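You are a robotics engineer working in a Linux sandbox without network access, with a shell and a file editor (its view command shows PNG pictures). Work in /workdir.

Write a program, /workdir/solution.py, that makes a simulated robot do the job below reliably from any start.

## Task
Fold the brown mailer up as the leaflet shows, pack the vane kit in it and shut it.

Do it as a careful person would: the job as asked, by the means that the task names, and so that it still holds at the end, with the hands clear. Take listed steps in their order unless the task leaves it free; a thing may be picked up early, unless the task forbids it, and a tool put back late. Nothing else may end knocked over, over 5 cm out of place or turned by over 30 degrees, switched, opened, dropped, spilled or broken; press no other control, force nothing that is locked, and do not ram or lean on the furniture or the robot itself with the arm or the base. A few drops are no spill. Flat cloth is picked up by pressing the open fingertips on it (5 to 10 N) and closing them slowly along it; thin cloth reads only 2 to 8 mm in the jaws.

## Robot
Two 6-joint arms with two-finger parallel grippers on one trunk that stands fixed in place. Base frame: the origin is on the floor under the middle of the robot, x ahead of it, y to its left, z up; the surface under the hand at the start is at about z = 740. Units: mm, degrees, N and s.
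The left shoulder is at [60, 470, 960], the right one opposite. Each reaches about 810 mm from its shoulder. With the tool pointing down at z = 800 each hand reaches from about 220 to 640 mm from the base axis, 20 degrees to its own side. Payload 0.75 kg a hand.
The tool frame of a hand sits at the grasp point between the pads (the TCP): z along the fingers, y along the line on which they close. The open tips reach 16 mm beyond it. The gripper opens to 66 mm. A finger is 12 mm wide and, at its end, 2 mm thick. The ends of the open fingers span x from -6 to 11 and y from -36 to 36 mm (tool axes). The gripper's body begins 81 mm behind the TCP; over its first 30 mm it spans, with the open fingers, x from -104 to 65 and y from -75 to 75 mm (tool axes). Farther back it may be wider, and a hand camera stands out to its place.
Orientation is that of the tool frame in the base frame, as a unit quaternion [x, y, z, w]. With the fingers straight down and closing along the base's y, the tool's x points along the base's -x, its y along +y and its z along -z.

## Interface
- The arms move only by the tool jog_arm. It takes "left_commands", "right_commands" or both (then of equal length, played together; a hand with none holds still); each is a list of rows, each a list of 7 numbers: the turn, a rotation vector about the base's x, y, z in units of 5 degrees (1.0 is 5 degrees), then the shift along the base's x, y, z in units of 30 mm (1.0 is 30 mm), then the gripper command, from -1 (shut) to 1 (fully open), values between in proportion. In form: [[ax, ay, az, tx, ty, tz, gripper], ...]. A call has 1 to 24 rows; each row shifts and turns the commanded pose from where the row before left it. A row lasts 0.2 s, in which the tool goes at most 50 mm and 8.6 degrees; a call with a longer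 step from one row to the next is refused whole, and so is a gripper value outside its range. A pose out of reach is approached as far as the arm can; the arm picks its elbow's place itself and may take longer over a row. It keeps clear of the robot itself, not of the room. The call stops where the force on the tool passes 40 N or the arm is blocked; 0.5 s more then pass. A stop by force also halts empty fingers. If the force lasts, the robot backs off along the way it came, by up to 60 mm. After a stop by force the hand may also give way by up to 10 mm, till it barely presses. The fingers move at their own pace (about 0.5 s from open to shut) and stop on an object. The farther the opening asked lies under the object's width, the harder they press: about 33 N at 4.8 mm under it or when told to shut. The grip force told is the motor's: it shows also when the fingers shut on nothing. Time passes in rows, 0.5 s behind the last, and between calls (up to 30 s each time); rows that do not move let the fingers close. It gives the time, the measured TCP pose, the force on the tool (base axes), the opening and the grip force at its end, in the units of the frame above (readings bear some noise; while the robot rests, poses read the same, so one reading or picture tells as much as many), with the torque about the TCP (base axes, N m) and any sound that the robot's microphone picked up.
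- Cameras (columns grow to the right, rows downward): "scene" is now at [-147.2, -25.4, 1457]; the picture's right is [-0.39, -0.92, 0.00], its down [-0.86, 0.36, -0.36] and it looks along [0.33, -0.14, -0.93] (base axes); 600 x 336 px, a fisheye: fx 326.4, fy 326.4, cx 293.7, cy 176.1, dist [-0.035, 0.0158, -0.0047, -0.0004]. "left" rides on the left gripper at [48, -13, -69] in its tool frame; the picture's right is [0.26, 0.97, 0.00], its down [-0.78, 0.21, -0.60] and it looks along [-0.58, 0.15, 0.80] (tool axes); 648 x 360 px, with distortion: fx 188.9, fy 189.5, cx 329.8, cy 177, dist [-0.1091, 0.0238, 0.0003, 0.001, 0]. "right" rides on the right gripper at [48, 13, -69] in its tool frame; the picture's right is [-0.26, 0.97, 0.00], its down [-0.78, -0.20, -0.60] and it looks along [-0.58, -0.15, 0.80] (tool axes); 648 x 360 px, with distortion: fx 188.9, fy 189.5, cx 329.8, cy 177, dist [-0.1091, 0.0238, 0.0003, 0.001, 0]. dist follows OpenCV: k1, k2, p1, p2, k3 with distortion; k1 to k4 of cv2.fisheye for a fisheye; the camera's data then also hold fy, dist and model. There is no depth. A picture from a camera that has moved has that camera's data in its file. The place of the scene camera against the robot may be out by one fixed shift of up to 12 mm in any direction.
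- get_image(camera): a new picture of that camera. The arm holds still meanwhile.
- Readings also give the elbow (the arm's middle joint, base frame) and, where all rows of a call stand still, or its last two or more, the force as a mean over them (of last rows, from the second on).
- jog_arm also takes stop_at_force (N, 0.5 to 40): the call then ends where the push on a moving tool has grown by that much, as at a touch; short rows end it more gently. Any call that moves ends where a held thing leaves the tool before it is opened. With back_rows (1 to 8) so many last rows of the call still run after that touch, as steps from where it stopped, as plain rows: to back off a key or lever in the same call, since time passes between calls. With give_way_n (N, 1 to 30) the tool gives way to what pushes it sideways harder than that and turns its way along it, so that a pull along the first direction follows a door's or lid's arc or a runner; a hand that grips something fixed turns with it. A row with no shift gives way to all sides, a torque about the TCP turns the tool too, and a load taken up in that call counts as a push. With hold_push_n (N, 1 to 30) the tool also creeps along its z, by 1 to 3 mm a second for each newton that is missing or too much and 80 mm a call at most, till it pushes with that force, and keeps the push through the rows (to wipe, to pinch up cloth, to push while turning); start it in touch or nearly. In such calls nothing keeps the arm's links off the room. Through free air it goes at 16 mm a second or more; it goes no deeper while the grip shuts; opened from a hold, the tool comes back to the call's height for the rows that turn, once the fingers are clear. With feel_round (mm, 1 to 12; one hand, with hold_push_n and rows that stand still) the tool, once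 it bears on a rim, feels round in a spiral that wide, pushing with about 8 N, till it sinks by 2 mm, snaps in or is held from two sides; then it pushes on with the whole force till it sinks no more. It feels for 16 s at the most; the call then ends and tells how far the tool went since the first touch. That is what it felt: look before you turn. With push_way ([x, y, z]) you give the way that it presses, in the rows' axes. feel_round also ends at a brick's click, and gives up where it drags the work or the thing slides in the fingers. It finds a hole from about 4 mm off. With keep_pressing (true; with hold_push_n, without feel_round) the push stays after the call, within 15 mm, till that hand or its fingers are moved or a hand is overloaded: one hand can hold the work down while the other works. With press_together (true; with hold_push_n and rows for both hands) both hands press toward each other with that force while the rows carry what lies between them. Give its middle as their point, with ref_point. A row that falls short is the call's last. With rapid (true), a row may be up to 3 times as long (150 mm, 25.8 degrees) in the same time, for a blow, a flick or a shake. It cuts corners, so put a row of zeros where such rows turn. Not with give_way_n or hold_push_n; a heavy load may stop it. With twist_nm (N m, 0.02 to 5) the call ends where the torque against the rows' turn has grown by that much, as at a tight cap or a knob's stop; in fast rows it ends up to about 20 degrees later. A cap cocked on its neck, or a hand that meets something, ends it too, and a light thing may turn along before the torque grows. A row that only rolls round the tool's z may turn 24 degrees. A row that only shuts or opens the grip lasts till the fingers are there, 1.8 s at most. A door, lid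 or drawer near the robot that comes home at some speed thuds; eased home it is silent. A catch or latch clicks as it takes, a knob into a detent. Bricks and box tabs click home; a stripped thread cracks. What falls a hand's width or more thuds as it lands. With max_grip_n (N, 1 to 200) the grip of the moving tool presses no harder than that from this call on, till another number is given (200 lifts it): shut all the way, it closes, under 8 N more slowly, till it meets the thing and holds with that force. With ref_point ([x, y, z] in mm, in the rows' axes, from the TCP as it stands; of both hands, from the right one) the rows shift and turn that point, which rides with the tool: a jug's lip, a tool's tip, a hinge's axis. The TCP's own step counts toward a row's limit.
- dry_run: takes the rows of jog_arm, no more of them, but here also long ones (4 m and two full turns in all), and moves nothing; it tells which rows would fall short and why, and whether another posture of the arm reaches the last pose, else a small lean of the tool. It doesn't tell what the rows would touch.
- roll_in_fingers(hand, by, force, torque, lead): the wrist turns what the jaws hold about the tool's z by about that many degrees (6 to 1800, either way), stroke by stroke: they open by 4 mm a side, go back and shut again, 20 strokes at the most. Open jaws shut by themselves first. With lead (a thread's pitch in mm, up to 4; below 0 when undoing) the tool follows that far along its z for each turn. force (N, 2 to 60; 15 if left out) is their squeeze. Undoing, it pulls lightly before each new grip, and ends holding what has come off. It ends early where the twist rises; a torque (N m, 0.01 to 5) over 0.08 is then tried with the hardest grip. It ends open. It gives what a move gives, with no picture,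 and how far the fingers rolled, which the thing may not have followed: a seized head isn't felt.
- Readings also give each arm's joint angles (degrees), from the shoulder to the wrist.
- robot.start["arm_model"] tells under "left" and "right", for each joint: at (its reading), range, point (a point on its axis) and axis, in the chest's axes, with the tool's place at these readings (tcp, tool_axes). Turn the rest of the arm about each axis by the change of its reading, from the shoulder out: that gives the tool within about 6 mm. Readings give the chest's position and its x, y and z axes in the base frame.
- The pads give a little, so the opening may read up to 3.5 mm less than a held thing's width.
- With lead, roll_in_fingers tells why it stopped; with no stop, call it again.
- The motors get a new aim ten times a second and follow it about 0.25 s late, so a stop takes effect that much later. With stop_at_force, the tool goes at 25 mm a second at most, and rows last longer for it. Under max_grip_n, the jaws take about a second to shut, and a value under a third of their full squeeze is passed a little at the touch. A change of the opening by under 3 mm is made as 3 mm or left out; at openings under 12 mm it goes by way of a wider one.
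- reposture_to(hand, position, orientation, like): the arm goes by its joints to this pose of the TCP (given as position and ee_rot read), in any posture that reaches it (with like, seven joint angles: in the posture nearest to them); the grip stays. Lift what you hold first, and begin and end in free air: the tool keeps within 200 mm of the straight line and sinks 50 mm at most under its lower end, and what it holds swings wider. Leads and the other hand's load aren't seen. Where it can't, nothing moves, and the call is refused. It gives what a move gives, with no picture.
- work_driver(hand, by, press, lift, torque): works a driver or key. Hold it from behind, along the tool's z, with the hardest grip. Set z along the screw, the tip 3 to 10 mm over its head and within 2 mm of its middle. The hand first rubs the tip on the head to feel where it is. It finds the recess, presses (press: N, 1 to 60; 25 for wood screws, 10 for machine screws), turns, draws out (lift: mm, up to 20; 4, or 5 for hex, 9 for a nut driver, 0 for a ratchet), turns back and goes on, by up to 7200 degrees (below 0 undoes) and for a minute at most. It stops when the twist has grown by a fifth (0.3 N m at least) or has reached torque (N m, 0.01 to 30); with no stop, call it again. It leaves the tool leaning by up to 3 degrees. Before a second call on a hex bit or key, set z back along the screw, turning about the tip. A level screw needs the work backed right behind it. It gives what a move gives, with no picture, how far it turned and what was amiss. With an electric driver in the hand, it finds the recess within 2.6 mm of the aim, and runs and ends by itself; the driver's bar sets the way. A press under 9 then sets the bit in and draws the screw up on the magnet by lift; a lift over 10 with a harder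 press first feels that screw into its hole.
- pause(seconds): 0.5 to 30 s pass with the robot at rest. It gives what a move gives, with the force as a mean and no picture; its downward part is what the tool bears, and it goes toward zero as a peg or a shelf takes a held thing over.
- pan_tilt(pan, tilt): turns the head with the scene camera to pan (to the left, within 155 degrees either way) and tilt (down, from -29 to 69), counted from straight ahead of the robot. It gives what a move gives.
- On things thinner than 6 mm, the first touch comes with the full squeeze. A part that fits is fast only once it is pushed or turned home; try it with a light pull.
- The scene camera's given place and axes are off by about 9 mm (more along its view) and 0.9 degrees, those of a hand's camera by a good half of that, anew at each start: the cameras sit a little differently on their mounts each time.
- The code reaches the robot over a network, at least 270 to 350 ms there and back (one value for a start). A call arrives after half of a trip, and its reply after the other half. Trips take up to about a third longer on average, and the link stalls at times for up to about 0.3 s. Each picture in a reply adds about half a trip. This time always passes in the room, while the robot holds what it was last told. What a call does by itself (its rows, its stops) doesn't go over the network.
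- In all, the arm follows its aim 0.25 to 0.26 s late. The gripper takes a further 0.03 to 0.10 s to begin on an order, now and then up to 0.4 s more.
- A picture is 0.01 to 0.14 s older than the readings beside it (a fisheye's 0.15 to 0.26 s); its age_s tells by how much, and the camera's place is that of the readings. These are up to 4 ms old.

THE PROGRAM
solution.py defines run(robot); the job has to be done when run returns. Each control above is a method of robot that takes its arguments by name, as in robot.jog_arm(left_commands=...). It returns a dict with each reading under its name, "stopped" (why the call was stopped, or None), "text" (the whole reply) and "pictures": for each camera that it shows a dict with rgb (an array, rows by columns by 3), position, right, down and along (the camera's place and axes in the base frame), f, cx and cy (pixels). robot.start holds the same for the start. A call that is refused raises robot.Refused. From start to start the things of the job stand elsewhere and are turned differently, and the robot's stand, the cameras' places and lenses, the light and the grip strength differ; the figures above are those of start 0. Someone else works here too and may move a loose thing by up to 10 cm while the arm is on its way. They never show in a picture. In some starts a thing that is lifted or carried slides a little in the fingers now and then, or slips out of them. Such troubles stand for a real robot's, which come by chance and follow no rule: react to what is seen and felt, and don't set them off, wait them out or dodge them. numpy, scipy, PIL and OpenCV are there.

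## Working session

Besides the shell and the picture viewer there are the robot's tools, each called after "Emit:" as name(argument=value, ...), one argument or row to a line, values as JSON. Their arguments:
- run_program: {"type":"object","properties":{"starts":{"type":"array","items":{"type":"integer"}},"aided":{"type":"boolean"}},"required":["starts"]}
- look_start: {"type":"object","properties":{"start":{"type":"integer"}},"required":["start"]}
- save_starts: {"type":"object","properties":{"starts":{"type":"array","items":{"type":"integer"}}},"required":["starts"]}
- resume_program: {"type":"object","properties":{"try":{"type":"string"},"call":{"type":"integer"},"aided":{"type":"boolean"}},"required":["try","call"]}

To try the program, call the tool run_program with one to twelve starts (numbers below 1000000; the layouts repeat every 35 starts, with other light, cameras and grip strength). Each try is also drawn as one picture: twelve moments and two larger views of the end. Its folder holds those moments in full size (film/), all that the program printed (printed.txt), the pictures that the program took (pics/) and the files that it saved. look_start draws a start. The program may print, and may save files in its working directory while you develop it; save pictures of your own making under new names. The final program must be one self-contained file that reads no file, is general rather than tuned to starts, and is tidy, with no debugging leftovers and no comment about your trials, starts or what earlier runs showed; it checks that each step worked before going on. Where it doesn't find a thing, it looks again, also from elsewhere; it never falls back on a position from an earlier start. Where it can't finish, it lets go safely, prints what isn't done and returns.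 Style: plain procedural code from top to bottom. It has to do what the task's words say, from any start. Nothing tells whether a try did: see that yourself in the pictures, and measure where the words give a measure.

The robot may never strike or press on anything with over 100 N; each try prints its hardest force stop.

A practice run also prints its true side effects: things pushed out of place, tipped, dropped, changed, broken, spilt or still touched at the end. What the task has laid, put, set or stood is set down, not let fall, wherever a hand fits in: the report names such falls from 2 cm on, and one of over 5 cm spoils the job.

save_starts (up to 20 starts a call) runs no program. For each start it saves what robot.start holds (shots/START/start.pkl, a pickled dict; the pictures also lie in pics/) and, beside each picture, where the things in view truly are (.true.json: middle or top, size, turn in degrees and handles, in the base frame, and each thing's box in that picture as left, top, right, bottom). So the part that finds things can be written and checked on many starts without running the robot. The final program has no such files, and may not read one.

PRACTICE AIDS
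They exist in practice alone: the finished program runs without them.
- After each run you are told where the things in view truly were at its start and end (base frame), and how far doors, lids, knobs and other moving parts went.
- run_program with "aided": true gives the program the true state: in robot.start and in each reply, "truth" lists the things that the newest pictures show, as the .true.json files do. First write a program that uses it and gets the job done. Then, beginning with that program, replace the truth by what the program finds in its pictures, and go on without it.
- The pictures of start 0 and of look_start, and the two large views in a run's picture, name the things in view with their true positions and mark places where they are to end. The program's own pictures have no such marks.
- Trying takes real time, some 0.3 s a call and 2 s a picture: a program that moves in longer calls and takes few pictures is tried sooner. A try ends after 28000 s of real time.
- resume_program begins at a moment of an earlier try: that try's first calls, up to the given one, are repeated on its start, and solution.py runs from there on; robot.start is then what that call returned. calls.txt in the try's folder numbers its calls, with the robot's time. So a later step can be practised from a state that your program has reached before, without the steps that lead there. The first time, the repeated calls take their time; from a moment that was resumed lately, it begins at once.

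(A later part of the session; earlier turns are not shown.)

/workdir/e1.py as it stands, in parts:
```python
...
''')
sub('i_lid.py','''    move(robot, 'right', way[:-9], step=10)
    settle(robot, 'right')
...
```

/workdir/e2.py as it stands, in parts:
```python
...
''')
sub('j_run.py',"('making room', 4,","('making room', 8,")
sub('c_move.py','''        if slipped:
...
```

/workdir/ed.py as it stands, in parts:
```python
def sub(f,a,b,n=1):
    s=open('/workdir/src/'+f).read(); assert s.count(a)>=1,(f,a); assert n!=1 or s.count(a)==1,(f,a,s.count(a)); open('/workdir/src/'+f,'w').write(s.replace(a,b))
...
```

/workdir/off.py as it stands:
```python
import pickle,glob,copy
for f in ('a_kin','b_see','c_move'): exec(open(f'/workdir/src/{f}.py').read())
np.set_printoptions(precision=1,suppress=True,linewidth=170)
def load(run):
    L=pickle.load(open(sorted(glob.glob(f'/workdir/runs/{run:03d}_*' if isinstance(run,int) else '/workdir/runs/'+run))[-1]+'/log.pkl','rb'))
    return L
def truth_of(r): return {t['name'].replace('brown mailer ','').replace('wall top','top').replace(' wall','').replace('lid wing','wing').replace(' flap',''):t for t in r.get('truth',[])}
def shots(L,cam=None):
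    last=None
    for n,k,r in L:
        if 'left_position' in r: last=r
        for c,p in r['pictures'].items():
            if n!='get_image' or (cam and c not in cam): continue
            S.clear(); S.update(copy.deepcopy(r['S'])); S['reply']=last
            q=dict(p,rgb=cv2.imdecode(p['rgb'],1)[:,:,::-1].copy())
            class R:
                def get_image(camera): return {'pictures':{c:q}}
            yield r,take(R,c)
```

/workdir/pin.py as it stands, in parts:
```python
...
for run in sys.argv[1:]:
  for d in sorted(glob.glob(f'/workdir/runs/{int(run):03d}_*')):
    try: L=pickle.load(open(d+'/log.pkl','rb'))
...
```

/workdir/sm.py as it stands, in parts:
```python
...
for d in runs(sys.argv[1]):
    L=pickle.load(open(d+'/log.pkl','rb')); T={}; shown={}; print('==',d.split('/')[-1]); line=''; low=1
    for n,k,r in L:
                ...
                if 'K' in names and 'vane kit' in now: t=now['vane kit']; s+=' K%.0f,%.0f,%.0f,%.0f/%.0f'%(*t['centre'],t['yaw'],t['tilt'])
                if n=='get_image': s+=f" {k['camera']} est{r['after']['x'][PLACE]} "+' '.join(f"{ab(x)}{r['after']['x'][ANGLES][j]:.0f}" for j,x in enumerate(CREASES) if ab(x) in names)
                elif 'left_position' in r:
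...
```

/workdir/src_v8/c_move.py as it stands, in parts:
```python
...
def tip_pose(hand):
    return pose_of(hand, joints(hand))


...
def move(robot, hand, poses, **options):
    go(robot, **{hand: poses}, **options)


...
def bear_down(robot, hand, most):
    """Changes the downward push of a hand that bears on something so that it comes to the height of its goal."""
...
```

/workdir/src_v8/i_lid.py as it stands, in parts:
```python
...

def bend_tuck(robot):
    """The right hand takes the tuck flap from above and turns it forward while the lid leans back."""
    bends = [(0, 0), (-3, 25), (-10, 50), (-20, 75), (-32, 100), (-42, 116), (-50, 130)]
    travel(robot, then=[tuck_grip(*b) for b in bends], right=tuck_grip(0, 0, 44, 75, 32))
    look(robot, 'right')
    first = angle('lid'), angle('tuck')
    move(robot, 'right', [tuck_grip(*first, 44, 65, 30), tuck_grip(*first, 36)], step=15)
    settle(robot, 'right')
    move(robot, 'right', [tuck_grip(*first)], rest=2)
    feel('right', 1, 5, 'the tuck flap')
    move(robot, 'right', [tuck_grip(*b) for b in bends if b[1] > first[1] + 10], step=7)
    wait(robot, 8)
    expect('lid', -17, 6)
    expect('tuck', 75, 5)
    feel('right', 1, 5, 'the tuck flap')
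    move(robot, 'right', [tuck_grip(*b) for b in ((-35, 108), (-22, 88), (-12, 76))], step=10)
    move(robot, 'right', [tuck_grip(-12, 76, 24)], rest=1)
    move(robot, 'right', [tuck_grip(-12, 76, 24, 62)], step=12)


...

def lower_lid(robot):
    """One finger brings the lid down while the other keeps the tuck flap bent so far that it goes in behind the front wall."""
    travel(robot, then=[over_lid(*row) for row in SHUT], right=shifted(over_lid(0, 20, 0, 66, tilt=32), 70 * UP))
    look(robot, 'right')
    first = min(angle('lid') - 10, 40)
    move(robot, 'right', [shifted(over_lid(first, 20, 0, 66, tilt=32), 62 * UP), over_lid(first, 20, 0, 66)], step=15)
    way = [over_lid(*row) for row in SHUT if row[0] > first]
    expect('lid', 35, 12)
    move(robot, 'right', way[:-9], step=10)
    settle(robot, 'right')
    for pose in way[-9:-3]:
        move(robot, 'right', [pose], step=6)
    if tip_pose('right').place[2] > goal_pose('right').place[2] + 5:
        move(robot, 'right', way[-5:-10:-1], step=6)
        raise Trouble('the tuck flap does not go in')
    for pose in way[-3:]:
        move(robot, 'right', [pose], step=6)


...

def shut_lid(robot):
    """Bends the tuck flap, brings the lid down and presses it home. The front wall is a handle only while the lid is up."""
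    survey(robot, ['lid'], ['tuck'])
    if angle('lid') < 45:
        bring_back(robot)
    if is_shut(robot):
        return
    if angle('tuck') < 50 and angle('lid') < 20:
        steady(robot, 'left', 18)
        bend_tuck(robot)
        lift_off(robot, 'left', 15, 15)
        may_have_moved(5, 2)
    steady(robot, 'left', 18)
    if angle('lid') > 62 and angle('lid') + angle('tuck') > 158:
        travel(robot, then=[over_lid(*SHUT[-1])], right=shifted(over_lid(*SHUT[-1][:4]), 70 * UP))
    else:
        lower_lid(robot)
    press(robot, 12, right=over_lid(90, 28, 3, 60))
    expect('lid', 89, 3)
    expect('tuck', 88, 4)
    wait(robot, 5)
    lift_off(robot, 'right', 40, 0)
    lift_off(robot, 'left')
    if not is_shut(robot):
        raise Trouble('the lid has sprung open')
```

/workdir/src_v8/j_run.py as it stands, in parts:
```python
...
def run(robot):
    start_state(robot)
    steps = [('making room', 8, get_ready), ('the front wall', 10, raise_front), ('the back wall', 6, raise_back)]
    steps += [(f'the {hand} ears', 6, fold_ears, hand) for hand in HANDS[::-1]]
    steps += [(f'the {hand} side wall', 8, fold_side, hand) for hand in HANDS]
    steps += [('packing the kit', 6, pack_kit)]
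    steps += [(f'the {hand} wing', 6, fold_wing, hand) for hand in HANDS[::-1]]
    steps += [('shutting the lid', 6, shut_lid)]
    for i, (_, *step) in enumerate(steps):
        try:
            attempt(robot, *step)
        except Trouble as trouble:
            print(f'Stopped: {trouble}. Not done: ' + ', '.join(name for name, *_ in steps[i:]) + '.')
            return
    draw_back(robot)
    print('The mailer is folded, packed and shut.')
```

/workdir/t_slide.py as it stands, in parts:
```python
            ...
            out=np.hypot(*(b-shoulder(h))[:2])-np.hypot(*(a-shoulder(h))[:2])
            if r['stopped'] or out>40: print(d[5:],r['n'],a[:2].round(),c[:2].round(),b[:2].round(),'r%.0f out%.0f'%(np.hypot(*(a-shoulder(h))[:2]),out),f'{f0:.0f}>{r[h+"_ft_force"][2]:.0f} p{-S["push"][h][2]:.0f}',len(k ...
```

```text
truly, parts that move: brown mailer left back ear turns from 90 (shut) to 0 (open) degrees: 0 at the start, -24.9 to 172 on the way, 89.5 at the end; brown mailer left lid wing turns from 90 (shut) to 0 (open) degrees: 0 at the start, 0 to 172 on the way, 91.4 at the end; brown mailer left inner wall turns from 90 (shut) to 0 (open) degrees: 0 at the start, 0 to 109.6 on the way, 92.6 at the end; brown mailer left wall top turns from 90 (shut) to 0 (open) degrees: 0 at the start, -0.2 to 97.9 on the way, 86.6 at the end; brown mailer right inner wall turns from 90 (shut) to 0 (open) degrees: 0 at the start, 0 to 109.2 on the way, 93.2 at the end; brown mailer right wall top turns from 90 (shut) to 0 (open) degrees: 0 at the start, 0 to 98.9 on the way, 86 at the end; brown mailer left outer wall turns from 90 (shut) to 0 (open) degrees: -0 at the start, -0.1 to 90.5 on the way, 89.5 at the end; brown mailer right outer wall turns from 90 (shut) to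 0 (open) degrees: -0 at the start, -0 to 90.5 on the way, 89.5 at the end
The mailer is folded, packed and shut.

start 157: the program ran to its end; ended at 992 s after 481 calls; force stops 0; side effects: none; picture: runs/089_start157/film.png
truly, at the start (base frame, mm): brown mailer middle [389.0, 182.0, 741.0], turned -6.0 degrees; vane kit middle [281.0, -64.0, 753.0], turned -124.0 degrees; brown mailer inside top [389.0, 186.0, 743.0], turned -6.0 degrees; brown mailer left front ear middle [274.0, 115.0, 741.0], turned to -0.0 degrees (shut 90.0, open 0.0); brown mailer front wall middle [381.0, 103.0, 741.0], turned to 0.0 degrees (shut 90.0, open 0.0); brown mailer left outer wall middle [275.0, 193.0, 741.0], turned to -0.0 degrees (shut 90.0, open 0.0); brown mailer left wall top middle [245.0, 196.0, 741.0], turned to 0.0 degrees (shut 90.0, open 0.0); brown mailer tuck flap middle [412.0, 411.0, 741.0], turned to -0.0 degrees (shut 90.0, open 0.0); brown mailer lid middle [405.0, 337.0, 741.0], turned to -0.0 degrees (shut 90.0, open 0.0); brown mailer left inner wall middle [216.0, 199.0, 741.0], turned to 0.0 degrees (shut 90.0, open 0.0); brown mailer right lid wing middle [501.0, 328.0, 741.0], turned to 0.0 degrees (shut 90.0, open 0.0); brown mailer right front ear middle [488.0, 93.0, 741.0], turned to -0.0 degrees (shut 90.0, open 0.0); brown mailer left lid wing middle [309.0, 348.0, 741.0], turned to 0.0 degrees (shut 90.0, open 0.0); brown mailer back wall middle [397.0, 260.0, 741.0], turned to -0.0 degrees (shut 90.0, open 0.0); brown mailer right back ear middle [504.0, 248.0, 741.0], turned to 0.0 degrees (shut 90.0, open 0.0); brown mailer left back ear middle [290.0, 270.0, 741.0], turned to 0.0 degrees (shut 90.0, open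 0.0)
truly, at the end (base frame, mm): vane kit middle [379.0, 0.0, 756.0], turned -96.0 degrees; brown mailer right wall top middle [379.0, -88.0, 795.0], turned to 85.4 degrees (shut 90.0, open 0.0); brown mailer left wall top middle [375.0, 82.0, 795.0], turned to 85.2 degrees (shut 90.0, open 0.0); brown mailer right front ear middle [349.0, -89.0, 767.0], turned to 89.4 degrees (shut 90.0, open 0.0); brown mailer right outer wall middle [379.0, -92.0, 768.0], turned to 89.5 degrees (shut 90.0, open 0.0); brown mailer left outer wall middle [374.0, 85.0, 768.0], turned to 89.5 degrees (shut 90.0, open 0.0); brown mailer right inner wall middle [379.0, -84.0, 769.0], turned to 93.8 degrees (shut 90.0, open 0.0); brown mailer right lid wing middle [379.0, -80.0, 773.0], turned to 91.1 degrees (shut 90.0, open 0.0); brown mailer left lid wing middle [375.0, 73.0, 773.0], turned to 91.4 degrees (shut 90.0, open 0.0); brown mailer right back ear middle [408.0, -87.0, 766.0], turned to 89.5 degrees (shut 90.0, open 0.0); brown mailer lid middle [377.0, -3.0, 792.0], turned to 91.3 degrees (shut 90.0, open 0.0); brown mailer front wall middle [324.0, -4.0, 768.0], turned to 89.2 degrees (shut 90.0, open 0.0); brown mailer tuck flap middle [327.0, -4.0, 767.0], turned to 88.2 degrees (shut 90.0, open 0.0); brown mailer back wall middle [428.0, -2.0, 768.0], turned to 91.3 degrees (shut 90.0, open 0.0)
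truly, parts that move: brown mailer left front ear turns from 90 (shut) to 0 (open) degrees: -0 at the start, -24.6 to 172 on the way, 89.5 at the end; brown mailer front wall turns from 90 (shut) to 0 (open) degrees: 0 at the start, 0 to 146.9 on the way, 89.2 at the end; brown mailer left outer wall turns from 90 (shut) to 0 (open) degrees: -0 at the start, -0.1 to 90.5 on the way, 89.5 at the end; brown mailer left wall top turns from 90 (shut) to 0 (open) degrees: 0 at the start, -0.2 to 95.3 on the way, 85.2 at the end; brown mailer tuck flap turns from 90 (shut) to 0 (open) degrees: -0 at the start, -0 to 126.6 on the way, 88.2 at the end; brown mailer lid turns from 90 (shut) to 0 (open) degrees: -0 at the start, -41.6 to 91.3 on the way, 91.3 at the end; brown mailer left inner wall turns from 90 (shut) to 0 (open) degrees: 0 at the start, 0 to 109.7 on the way, 94 at the end; brown mailer right lid wing turns from 90 (shut) to 0 (open) degrees: 0 at the start, -11.8 to 172 on the way, 91.1 at the end
The mailer is folded, packed and shut.
```

View /workdir/runs/089_start123/film.png

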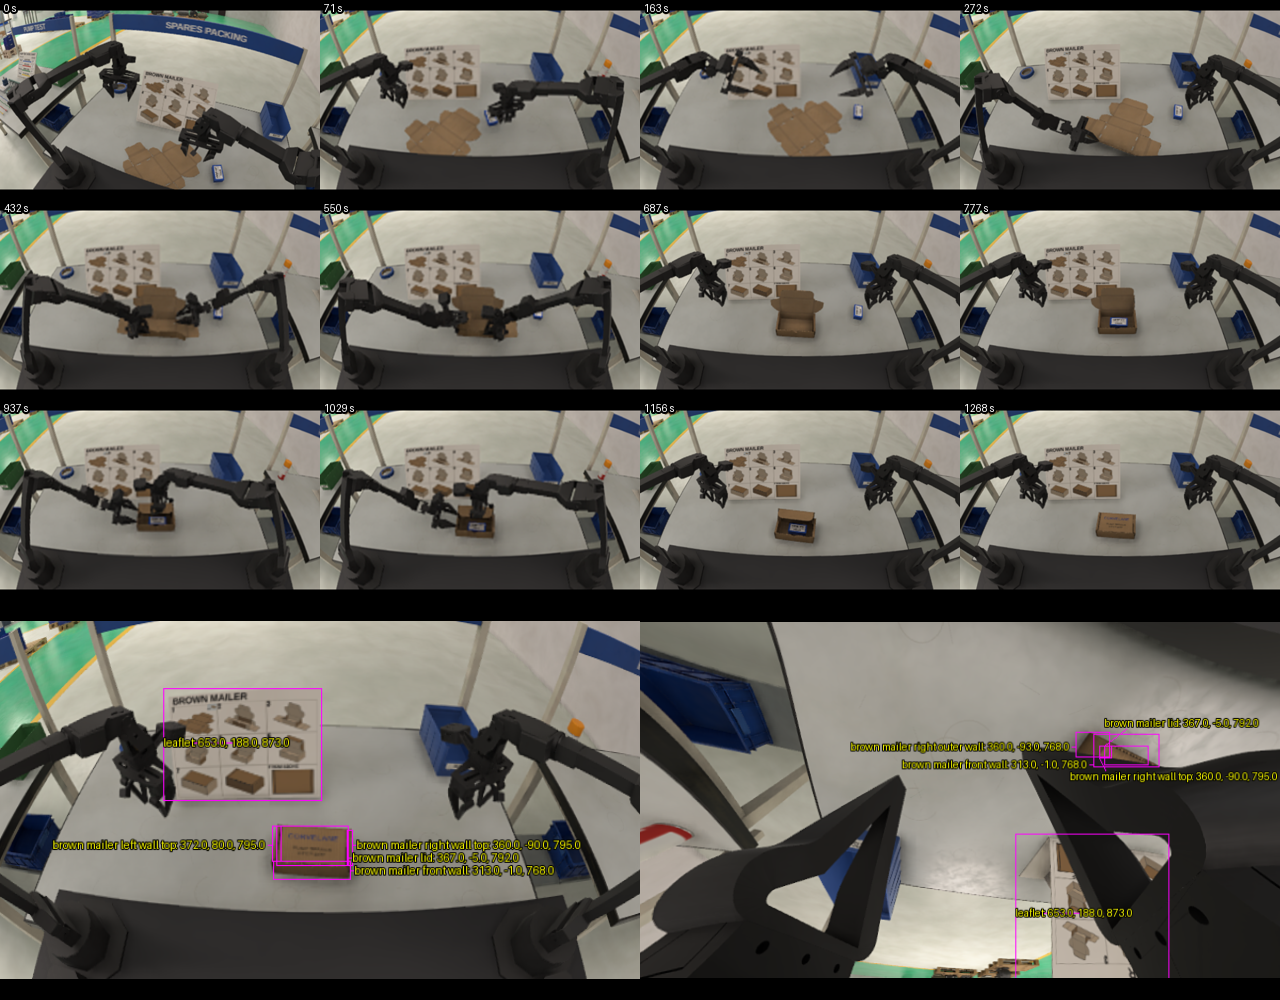

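```bash
cd /workdir; for s in 125 123; do echo == $s; grep -n -i -E "stop|force" runs/089_start$s/calls.txt | cut -c1-200; done; for s in 123 124 125; do echo == $s; grep reposture runs/089_start$s/calls.txt | awk '{print $1":"$2}' | tr '\n' ' '; echo; done; ls runs/089_start123/film runs/089_start125/film | tr '\n' ' '; cmp solution.py final_v4.py && echo same
```

```text
== 125
== 123
== 123
1:0.9 2:2.1 17:28.7 19:35.2 28:50.9 30:57.0 43:75.8 44:77.0 45:78.1 46:79.1 89:157.0 91:163.4 100:178.8 102:185.1 134:259.7 170:350.7 174:357.7 194:407.1 252:532.6 273:577.9 292:617.9 313:664.1 454:951.7 455:952.8 510:1054.8 511:1055.9 563:1154.5 564:1155.7 618:1266.4 619:1267.4 
== 124
1:0.9 2:2.0 17:27.5 19:33.8 28:48.9 30:54.9 88:168.2 90:174.7 99:189.8 101:195.9 134:271.0 169:359.6 173:366.6 195:418.8 253:543.2 276:592.9 295:632.1 325:693.0 471:992.6 472:993.7 
== 125
1:0.9 2:2.0 17:29.8 19:36.2 28:51.5 30:57.5 65:118.8 66:119.9 67:121.0 68:122.0 90:158.6 92:165.0 101:179.8 103:185.9 135:259.7 169:348.2 173:355.1 194:404.5 251:527.5 279:594.6 299:635.3 322:683.7 471:985.7 472:986.8 
runs/089_start123/film: 00_0s.png 01_71s.png 02_163s.png 03_272s.png 04_432s.png 05_550s.png 06_687s.png 07_777s.png 08_937s.png 09_1029s.png 10_1156s.png 11_1268s.png  runs/089_start125/film: 00_0s.png 01_72s.png 02_123s.png 03_189s.png 04_333s.png 05_407s.png 06_486s.png 07_599s.png 08_708s.png 09_761s.png 10_859s.png 11_987s.png same
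```

```bash
cd /workdir && ls runs/089_start123/pics | grep png | tail -26 | tr '\n' ' '; echo; sed -n '405,512p' runs/089_start123/calls.txt | awk '{printf "%s:%s%s ", $1,int($2),($4=="jog_arm"?"":substr($4,1,3))}'; python3 - <<'E'
import cv2,numpy as np,glob
fs=sorted(glob.glob('/workdir/runs/089_start123/pics/*_right.png'))[-10:]
ims=[]
for f in fs:
    im=cv2.imread(f)[0:260,110:560].copy(); cv2.putText(im,f[-13:-4],(5,20),0,0.6,(0,0,255),2); ims.append(im)
ims+= [np.zeros_like(ims[0])]*(12-len(ims))
cv2.imwrite('/workdir/v_123.png',np.vstack([np.hstack(ims[i:i+4]) for i in (0,4,8)]))
E
```

```text
442_right.png 446_left.png 454_right.png 468_left.png 476_right.png 499_scene.png 501_left.png 510_scene.png 513_right.png 517_left.png 526_left.png 533_right.png 556_scene.png 558_left.png 567_scene.png 570_right.png 574_left.png 581_left.png 587_right.png 610_scene.png 612_left.png 621_scene.png 624_right.png 628_left.png 634_right.png 661_right.png 
405:855get 406:857 407:858 408:859 409:861 410:862 411:863 412:866 413:867get 414:870 415:871 416:872 417:874 418:879 419:888pau 420:890 421:892 422:894 423:896 424:897 425:898 426:899get 427:901 428:902 429:903 430:905 431:906 432:908 433:912 434:913get 435:916 436:918 437:920 438:921 439:923 440:925 441:926 442:928 443:930 444:931 445:935 446:936 447:938 448:939 449:941 450:942 451:944 452:945 453:950 454:951rep 455:952rep 456:953get 457:957 458:957get 459:961 460:962 461:964 462:966 463:968 464:970 465:972 466:975 467:976get 468:980 469:982 470:982get 471:985 472:989 473:994 474:995get 475:997 476:998 477:999 478:1000 479:1002 480:1004 481:1005 482:1006 483:1007get 484:1009 485:1010 486:1011 487:1013 488:1014 489:1017 490:1017get 491:1020 492:1023 493:1024 494:1025 495:1026 496:1028 497:1030 498:1031 499:1033 500:1034 501:1037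 502:1039 503:1041 504:1042 505:1044 506:1045 507:1047 508:1048 509:1053 510:1054rep 511:1055rep 512:1056get 
```

View /workdir/v_123.png

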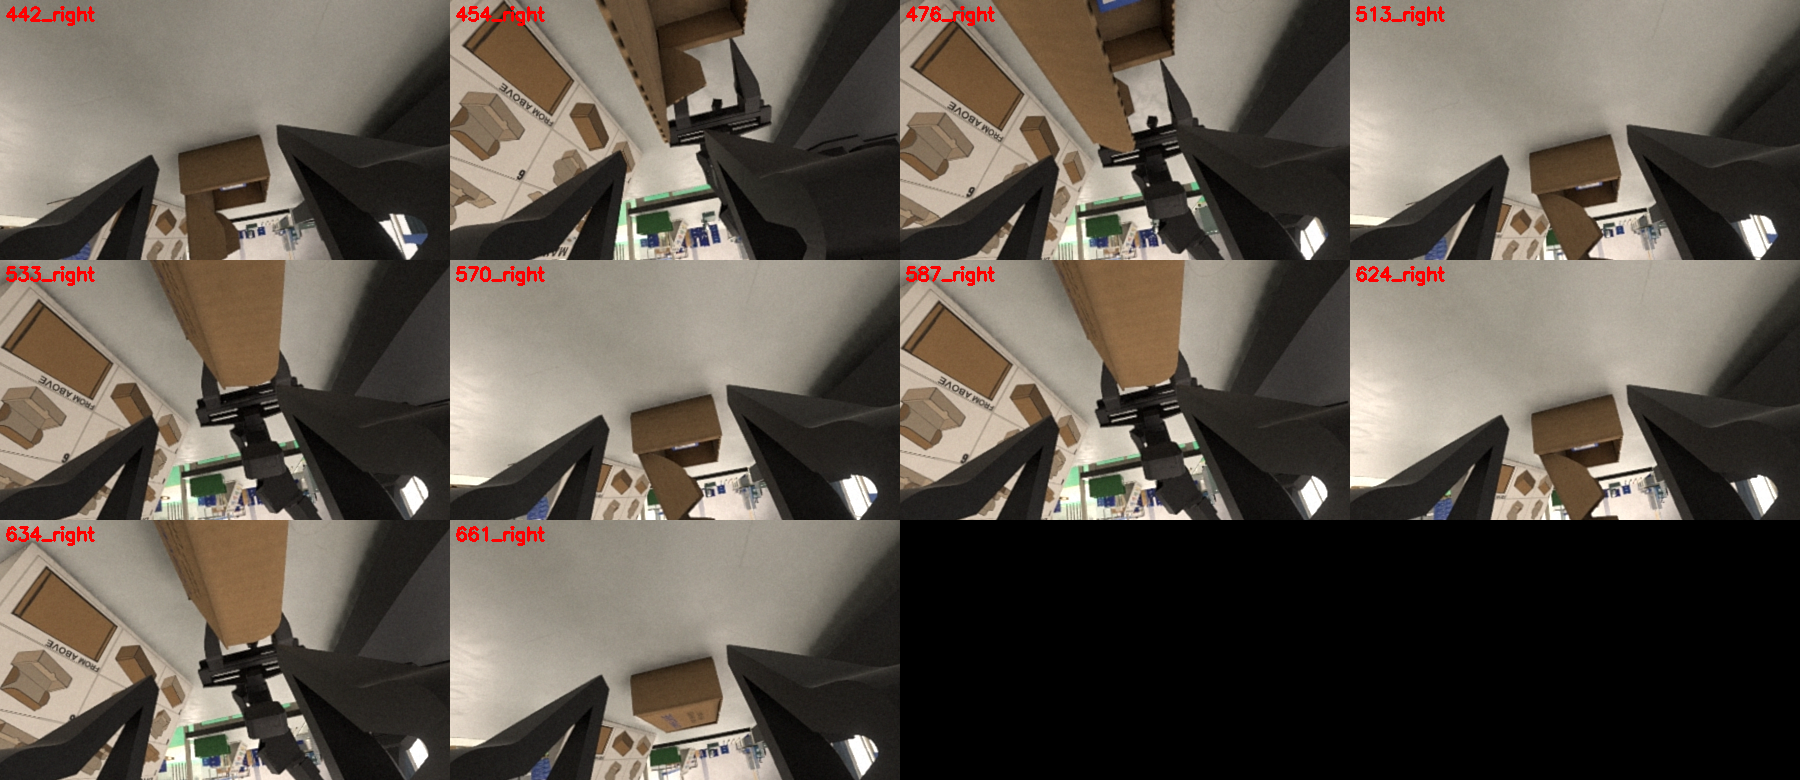

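```bash
cd /workdir && cat > tk.py <<'E'
import sys
from off import *
for run in sys.argv[1:]:
  for d in sorted(glob.glob(f'/workdir/runs/{int(run):03d}_*')):
    try: L=pickle.load(open(d+'/log.pkl','rb'))
    except Exception: continue
    T={}; line=d.split('/')[-1].replace('start',''); seen=False; prev=''
    for n,k,r in L[1:]:
        w=' '.join(r['where']); T|=truth_of(r)
        g=lambda x:f"{T[x]['now']:.0f}"
        m=T.get('brown mailer')
        if 'bend_tuck' in w and n=='pause': line+=f" bend L{g('lid')} T{g('tuck')} x{m['centre'][0]:.0f} t{m['tilt']:.0f}"; seen=True
        if 'lower_lid' in w and n=='get_image': line+=f" | L{g('lid')} T{g('tuck')}:"; prev=''
        if 'lower_lid:11' in w and 'right_commands' in k: prev+=f" {g('lid')}/{g('tuck')}"
        if prev and 'lower_lid:11' not in w:
            line+=' '.join(['']+prev.split()[-4:]); prev=''
        for mk in r.get('marks',[]):
            if mk[0]=='T' and 'shut_lid' in w: line+=' FAIL '+mk[12:24]
    if seen: print(line)
E
python3 tk.py 77 88 | cut -c1-200; python3 sm.py 88_111 425 436 L,T,F,LH | cut -c1-190
```

```text
077_58 bend L-42 T126 x395 t0 | L-17 T75: 49/119 58/120 64/120 68/118
077_59 bend L-41 T125 x398 t0 | L-16 T74: 51/114 61/114 65/113 70/111
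077_60 bend L-45 T129 x384 t0 | L-19 T77: 50/118 59/117 63/117 70/112
077_61 bend L-42 T127 x372 t0 | L-17 T75: 51/116 60/116 66/115 72/112
077_62 bend L-12 T113 x408 t17 | L-11 T67: 33/118 62/122 64/116 64/114 FAIL tuck flap do | L30 T70: 56/114 65/114 70/114 73/113
077_63 bend L-43 T127 x379 t0 | L-17 T75: 49/123 59/122 64/124 74/119
077_64 bend L-44 T128 x374 t0 | L-18 T76: 51/118 61/120 65/118 71/118
077_65 bend L-40 T123 x392 t0 | L-16 T73: 51/118 60/117 65/116 70/113
077_66 bend L-43 T127 x375 t0 | L-18 T75: 51/117 60/116 64/117 74/112
077_67 bend L-39 T122 x382 t0 | L-16 T72: 45/116 53/117 57/116 71/110
077_68 bend L-40 T123 x379 t0 | L-16 T72: 52/117 61/116 66/114 74/112
077_69 bend L-44 T128 x388 t0 | L-18 T76: 49/124 58/124 63/124 68/122
088_111 bend L-38 T122 x395 t0 | L-15 T72: 49/117 59/117 64/116 68/115 FAIL tuck flap do | L36 T72: 57/114 66/113 70/113 75/110
088_122 bend L-46 T129 x372 t0 | L-19 T76: 52/120 60/119 63/118 73/112
088_40 bend L-42 T126 x376 t0 | L-17 T74: 56/116 66/116 70/114 77/112
088_41 bend L-40 T124 x379 t0 | L-16 T73: 52/121 61/120 65/118 74/115
088_43 bend L-41 T126 x386 t0 | L-16 T74: 50/115 58/118 63/118 67/116 FAIL tuck flap do | L32 T74: 53/117 63/118 66/118 70/117
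088_45 bend L-40 T123 x370 t0 | L-16 T73: 48/131 56/122 61/122 73/118
088_53 bend L-43 T127 x374 t0 | L-18 T75: 54/116 63/116 68/114 74/113
088_58 bend L-43 T127 x389 t0 | L-18 T76: 51/116 60/119 64/119 72/113
088_63 bend L-40 T124 x377 t0 | L-16 T74: 49/118 58/117 63/116 78/111
088_73 bend L-40 T125 x380 t0 | L-16 T74: 46/117 55/118 60/117 74/110
088_87 bend L-40 T124 x373 t0 | L-17 T74: 50/116 59/118 63/118 76/111
088_95 bend L-41 T126 x384 t0 | L-17 T74: 53/117 62/117 67/116 72/115
== 088_start111
425 shut_lid:16 lower_lid:5 F90 L-15 T72 M394,-16,-84 l[-86 -6 60] lag[1 -1 -1] F[-5 -3 17] w59.8 r[-15 55 130] lag[0 0 0] F[7 -8 -1] w65.8 
426 shut_lid:16 lower_lid:8 F90 L39 T72 M395,-16,-84 l[-86 -6 60] lag[1 -1 -1] F[-4 -3 17] w59.8 r[-15 -30 113] lag[0 4 7] F[0 2 4] w65.8 
427 lower_lid:9 settle:11 F90 L45 T72 M395,-16,-84 l[-86 -6 60] lag[1 -1 -1] F[-4 -3 18] w59.8 r[-15 -33 106] lag[0 0 0] F[1 2 4] w65.8 
428 shut_lid:16 lower_lid:11 F90 L48 T87 M395,-16,-84 l[-86 -6 60] lag[1 -1 -1] F[-4 -4 16] w59.8 r[-17 -24 101] lag[-2 -3 0] F[4 -5 4] w50.8 
429 shut_lid:16 lower_lid:11 F90 L48 T106 M394,-16,-84 l[-86 -6 59] lag[0 -1 -2] F[-3 -3 15] w59.8 r[-17 -19 99] lag[-2 -4 1] F[-5 4 1] w42.0 
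430 shut_lid:16 lower_lid:11 F90 L49 T117 M394,-16,-84 l[-86 -6 59] lag[0 -1 -2] F[-4 -2 16] w60.2 r[-18 -18 97] lag[-3 -5 4] F[-3 1 2] w34.6 
431 shut_lid:16 lower_lid:11 F90 L59 T117 M394,-16,-84 l[-86 -5 59] lag[0 -1 -2] F[-4 -1 16] w60.2 r[-18 -24 84] lag[-3 -4 3] F[-3 1 2] w34.6 
432 shut_lid:16 lower_lid:11 F90 L64 T116 M394,-16,-84 l[-86 -5 59] lag[0 -1 -2] F[-3 -2 16] w60.2 r[-17 -26 78] lag[-2 -3 4] F[-4 2 2] w35.0 
433 shut_lid:16 lower_lid:11 F90 L68 T115 M394,-16,-84 l[-86 -5 59] lag[0 -1 -2] F[-3 -3 18] w60.2 r[-17 -28 72] lag[-2 -3 5] F[-1 0 3] w36.4 
434 shut_lid:16 lower_lid:13 F90 L63 T119 M394,-16,-84 l[-86 -5 59] lag[0 -1 -2] F[-4 -1 4] w60.2 r[-17 -23 81] lag[-2 -2 -20] F[0 0 4] w34.6 STOP stopped in row 5 (right hand): the held thi
435 shut_lid:16 lower_lid:13 F90 L50 T85 M399,-17,-82 l[-86 -5 60] lag[0 0 -1] F[-1 0 1] w59.8 r[-16 -21 101] lag[-1 0 -1] F[3 -3 2] w49.3 TROUBLE the tuck flap does not go in
436 draw_back:11 F90 L50 T85 M399,-17,-83 l[-83 -1 66] lag[3 3 5] F[0 -1 -2] w65.8 
```

```bash
cd /workdir && python3 - <<'E'
from ed import *
sub('i_lid.py','''        move(robot, 'right', [pose], step=6)
    if tip_pose('right')''','''        move(robot, 'right', [pose], step=6)
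    bear_down(robot, 'right', 6)
    if tip_pose('right')''')
sub('j_run.py',"('shutting the lid', 6, shut_lid)","('shutting the lid', 8, shut_lid)")
E
sh mk.sh all.py
```

```text
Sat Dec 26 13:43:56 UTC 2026
```

Emit:
run_program(
  starts=[123,111,43,62,125,127,128,129,130,131],
  aided=true,
)

```text
start 123: the program ran to its end; ended at 928 s after 434 calls; force stops 0; side effects: none; picture: runs/090_start123/film.png
truly, at the start (base frame, mm): brown mailer middle [258.0, 177.0, 741.0], turned -127.0 degrees; vane kit middle [347.0, -116.0, 753.0], turned 18.0 degrees; brown mailer inside top [261.0, 175.0, 743.0], turned -127.0 degrees; brown mailer right back ear middle [256.0, 44.0, 741.0], turned to 0.0 degrees (shut 90.0, open 0.0); brown mailer right lid wing middle [326.0, 6.0, 741.0], turned to 0.0 degrees (shut 90.0, open 0.0); brown mailer right outer wall middle [189.0, 85.0, 741.0], turned to -0.0 degrees (shut 90.0, open 0.0); brown mailer back wall middle [321.0, 130.0, 741.0], turned to -0.0 degrees (shut 90.0, open 0.0); brown mailer lid middle [383.0, 83.0, 741.0], turned to -0.0 degrees (shut 90.0, open 0.0); brown mailer right wall top middle [171.0, 61.0, 741.0], turned to 0.0 degrees (shut 90.0, open 0.0); brown mailer right inner wall middle [154.0, 38.0, 741.0], turned to 0.0 degrees (shut 90.0, open 0.0); brown mailer tuck flap middle [442.0, 39.0, 741.0], turned to -0.0 degrees (shut 90.0, open 0.0); brown mailer left lid wing middle [441.0, 160.0, 741.0], turned to 0.0 degrees (shut 90.0, open 0.0); brown mailer left back ear middle [385.0, 217.0, 741.0], turned to 0.0 degrees (shut 90.0, open 0.0); brown mailer front wall middle [195.0, 224.0, 741.0], turned to 0.0 degrees (shut 90.0, open 0.0); brown mailer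 left outer wall middle [327.0, 269.0, 741.0], turned to -0.0 degrees (shut 90.0, open 0.0); brown mailer left inner wall middle [362.0, 317.0, 741.0], turned to 0.0 degrees (shut 90.0, open 0.0)
truly, at the end (base frame, mm): brown mailer middle [388.0, -11.0, 741.0], turned -87.0 degrees; vane kit middle [389.0, -16.0, 756.0], turned -90.0 degrees; brown mailer right wall top middle [393.0, -96.0, 795.0], turned to 86.4 degrees (shut 90.0, open 0.0); brown mailer left wall top middle [383.0, 74.0, 795.0], turned to 86.8 degrees (shut 90.0, open 0.0); brown mailer right front ear middle [363.0, -97.0, 767.0], turned to 89.4 degrees (shut 90.0, open 0.0); brown mailer right outer wall middle [393.0, -99.0, 768.0], turned to 89.5 degrees (shut 90.0, open 0.0); brown mailer right inner wall middle [393.0, -92.0, 769.0], turned to 92.8 degrees (shut 90.0, open 0.0); brown mailer right lid wing middle [393.0, -87.0, 773.0], turned to 91.3 degrees (shut 90.0, open 0.0); brown mailer left outer wall middle [383.0, 78.0, 768.0], turned to 89.5 degrees (shut 90.0, open 0.0); brown mailer left lid wing middle [384.0, 66.0, 773.0], turned to 91.4 degrees (shut 90.0, open 0.0); brown mailer lid middle [388.0, -11.0, 792.0], turned to 91.2 degrees (shut 90.0, open 0.0); brown mailer front wall middle [335.0, -14.0, 768.0], turned to 89.1 degrees (shut 90.0, open 0.0); brown mailer tuck flap middle [338.0, -13.0, 767.0], turned to 88.3 degrees (shut 90.0, open 0.0); leaflet middle [653.0, 188.0, 873.0], turned -88.0 degrees; brown mailer back wall middle [440.0, -8.0, 768.0], turned to 91.3 degrees (shut 90.0, open 0.0)
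truly, parts that move: brown mailer right back ear turns from 90 (shut) to 0 (open) degrees: 0 at the start, -27.3 to 172 on the way, 89.5 at the end; brown mailer right lid wing turns from 90 (shut) to 0 (open) degrees: 0 at the start, -11.4 to 172 on the way, 91.3 at the end; brown mailer right outer wall turns from 90 (shut) to 0 (open) degrees: -0 at the start, -0 to 90.5 on the way, 89.5 at the end; brown mailer back wall turns from 90 (shut) to 0 (open) degrees: -0 at the start, -0 to 146.4 on the way, 91.3 at the end; brown mailer lid turns from 90 (shut) to 0 (open) degrees: -0 at the start, -42.2 to 91.3 on the way, 91.2 at the end; brown mailer right wall top turns from 90 (shut) to 0 (open) degrees: 0 at the start, 0 to 98.7 on the way, 86.4 at the end; brown mailer right inner wall turns from 90 (shut) to 0 (open) degrees: 0 at the start, 0 to 109.8 on the way, 92.8 at the end; brown mailer tuck flap turns from 90 (shut) to 0 (open) degrees: -0 at the start, -0 to 125.8 on the way, 88.3 at the end
The mailer is folded, packed and shut.

start 111: the program ran to its end; ended at 957 s after 455 calls; force stops 0; side effects: none; picture: runs/090_start111/film.png
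truly, at the start (base frame, mm): brown mailer middle [320.0, 171.0, 741.0], turned -94.0 degrees; vane kit middle [383.0, -142.0, 753.0], turned -114.0 degrees; brown mailer inside top [324.0, 171.0, 743.0], turned -94.0 degrees; brown mailer left inner wall middle [332.0, 345.0, 741.0], turned to 0.0 degrees (shut 90.0, open 0.0); brown mailer left wall top middle [330.0, 316.0, 741.0], turned to 0.0 degrees (shut 90.0, open 0.0); brown mailer left outer wall middle [328.0, 286.0, 741.0], turned to -0.0 degrees (shut 90.0, open 0.0); brown mailer left back ear middle [405.0, 274.0, 741.0], turned to 0.0 degrees (shut 90.0, open 0.0); brown mailer left front ear middle [250.0, 284.0, 741.0], turned to -0.0 degrees (shut 90.0, open 0.0); brown mailer left lid wing middle [484.0, 257.0, 741.0], turned to 0.0 degrees (shut 90.0, open 0.0); brown mailer right inner wall middle [309.0, -3.0, 741.0], turned to 0.0 degrees (shut 90.0, open 0.0); brown mailer right wall top middle [311.0, 27.0, 741.0], turned to 0.0 degrees (shut 90.0, open 0.0); brown mailer right outer wall middle [313.0, 56.0, 741.0], turned to -0.0 degrees (shut 90.0, open 0.0); brown mailer back wall middle [399.0, 166.0, 741.0], turned to -0.0 degrees (shut 90.0, open 0.0); brown mailer right front ear middle [236.0, 69.0, 741.0], turned to -0.0 degrees (shut 90.0, open 0.0); brown mailer right back ear middle [391.0, 59.0, 741.0], turned to 0.0 degrees (shut 90.0, open 0.0); brown mailer lid middle [477.0, 161.0, 741.0], turned to -0.0 degrees (shut 90.0, open 0.0)
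truly, at the end (base frame, mm): brown mailer middle [373.0, -9.0, 741.0], turned -91.0 degrees; vane kit middle [375.0, -11.0, 756.0], turned -95.0 degrees; brown mailer right wall top middle [372.0, -94.0, 795.0], turned to 86.0 degrees (shut 90.0, open 0.0); brown mailer left wall top middle [375.0, 76.0, 795.0], turned to 85.2 degrees (shut 90.0, open 0.0); brown mailer right outer wall middle [372.0, -97.0, 768.0], turned to 89.5 degrees (shut 90.0, open 0.0); brown mailer right front ear middle [342.0, -93.0, 767.0], turned to 89.4 degrees (shut 90.0, open 0.0); brown mailer right inner wall middle [372.0, -90.0, 769.0], turned to 93.2 degrees (shut 90.0, open 0.0); brown mailer right lid wing middle [372.0, -85.0, 773.0], turned to 91.5 degrees (shut 90.0, open 0.0); brown mailer left outer wall middle [375.0, 80.0, 768.0], turned to 89.5 degrees (shut 90.0, open 0.0); brown mailer right back ear middle [401.0, -95.0, 766.0], turned to 89.5 degrees (shut 90.0, open 0.0); brown mailer left lid wing middle [375.0, 68.0, 773.0], turned to 91.5 degrees (shut 90.0, open 0.0); brown mailer lid middle [374.0, -9.0, 792.0], turned to 91.3 degrees (shut 90.0, open 0.0); brown mailer front wall middle [321.0, -8.0, 768.0], turned to 89.1 degrees (shut 90.0, open 0.0); brown mailer tuck flap middle [324.0, -8.0, 767.0], turned to 88.2 degrees (shut 90.0, open 0.0); brown mailer back wall middle [425.0, -10.0, 768.0], turned to 91.3 degrees (shut 90.0, open 0.0)
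truly, parts that move: brown mailer left inner wall turns from 90 (shut) to 0 (open) degrees: 0 at the start, 0 to 110.2 on the way, 94 at the end; brown mailer left wall top turns from 90 (shut) to 0 (open) degrees: 0 at the start, -0.3 to 90.9 on the way, 85.2 at the end; brown mailer left outer wall turns from 90 (shut) to 0 (open) degrees: -0 at the start, -0.1 to 90.7 on the way, 89.5 at the end; brown mailer left back ear turns from 90 (shut) to 0 (open) degrees: 0 at the start, -25.2 to 172 on the way, 90.4 at the end; brown mailer left front ear turns from 90 (shut) to 0 (open) degrees: -0 at the start, -28.1 to 172 on the way, 89.4 at the end; brown mailer left lid wing turns from 90 (shut) to 0 (open) degrees: 0 at the start, 0 to 172 on the way, 91.5 at the end; brown mailer right inner wall turns from 90 (shut) to 0 (open) degrees: 0 at the start, 0 to 110.6 on the way, 93.2 at the end; brown mailer right wall top turns from 90 (shut) to 0 (open) degrees: 0 at the start, 0 to 99.3 on the way, 86 at the end
The mailer is folded, packed and shut.

start 43: the program ran to its end; ended at 946 s after 464 calls; force stops 0; side effects: none; picture: runs/090_start43/film.png
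truly, at the start (base frame, mm): brown mailer middle [308.0, 133.0, 741.0], turned -65.0 degrees; vane kit middle [412.0, -183.0, 753.0], turned 142.0 degrees; brown mailer inside top [311.0, 135.0, 743.0], turned -65.0 degrees; brown mailer right inner wall middle [382.0, -24.0, 741.0], turned to 0.0 degrees (shut 90.0, open 0.0); brown mailer left lid wing middle [409.0, 287.0, 741.0], turned to 0.0 degrees (shut 90.0, open 0.0); brown mailer left back ear middle [332.0, 264.0, 741.0], turned to 0.0 degrees (shut 90.0, open 0.0); brown mailer right wall top middle [369.0, 2.0, 741.0], turned to 0.0 degrees (shut 90.0, open 0.0); brown mailer back wall middle [379.0, 167.0, 741.0], turned to -0.0 degrees (shut 90.0, open 0.0); brown mailer lid middle [449.0, 200.0, 741.0], turned to -0.0 degrees (shut 90.0, open 0.0); brown mailer right front ear middle [283.0, 3.0, 741.0], turned to -0.0 degrees (shut 90.0, open 0.0); brown mailer right outer wall middle [357.0, 29.0, 741.0], turned to -0.0 degrees (shut 90.0, open 0.0); brown mailer left outer wall middle [259.0, 237.0, 741.0], turned to -0.0 degrees (shut 90.0, open 0.0); brown mailer tuck flap middle [516.0, 231.0, 741.0], turned to -0.0 degrees (shut 90.0, open 0.0); brown mailer left wall top middle [246.0, 264.0, 741.0], turned to 0.0 degrees (shut 90.0, open 0.0); brown mailer left inner wall middle [234.0, 291.0, 741.0], turned to 0.0 degrees (shut 90.0, open 0.0); brown mailer right back ear middle [424.0, 69.0, 741.0], turned to 0.0 degrees (shut 90.0, open 0.0)
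truly, at the end (base frame, mm): brown mailer middle [396.0, 0.0, 741.0], turned -84.0 degrees; vane kit middle [395.0, -5.0, 756.0], turned 92.0 degrees; brown mailer right wall top middle [406.0, -85.0, 795.0], turned to 86.2 degrees (shut 90.0, open 0.0); brown mailer left wall top middle [387.0, 85.0, 795.0], turned to 85.5 degrees (shut 90.0, open 0.0); brown mailer right front ear middle [376.0, -88.0, 767.0], turned to 89.4 degrees (shut 90.0, open 0.0); brown mailer left outer wall middle [387.0, 88.0, 768.0], turned to 89.5 degrees (shut 90.0, open 0.0); brown mailer right inner wall middle [405.0, -81.0, 769.0], turned to 93.0 degrees (shut 90.0, open 0.0); brown mailer right lid wing middle [405.0, -76.0, 773.0], turned to 91.2 degrees (shut 90.0, open 0.0); brown mailer left lid wing middle [389.0, 76.0, 773.0], turned to 91.0 degrees (shut 90.0, open 0.0); brown mailer right back ear middle [434.0, -81.0, 766.0], turned to 89.5 degrees (shut 90.0, open 0.0); brown mailer lid middle [397.0, 0.0, 792.0], turned to 91.2 degrees (shut 90.0, open 0.0); brown mailer front wall middle [344.0, -6.0, 768.0], turned to 89.1 degrees (shut 90.0, open 0.0); brown mailer tuck flap middle [347.0, -5.0, 767.0], turned to 88.3 degrees (shut 90.0, open 0.0); brown mailer back wall middle [448.0, 6.0, 768.0], turned to 91.3 degrees (shut 90.0, open 0.0)
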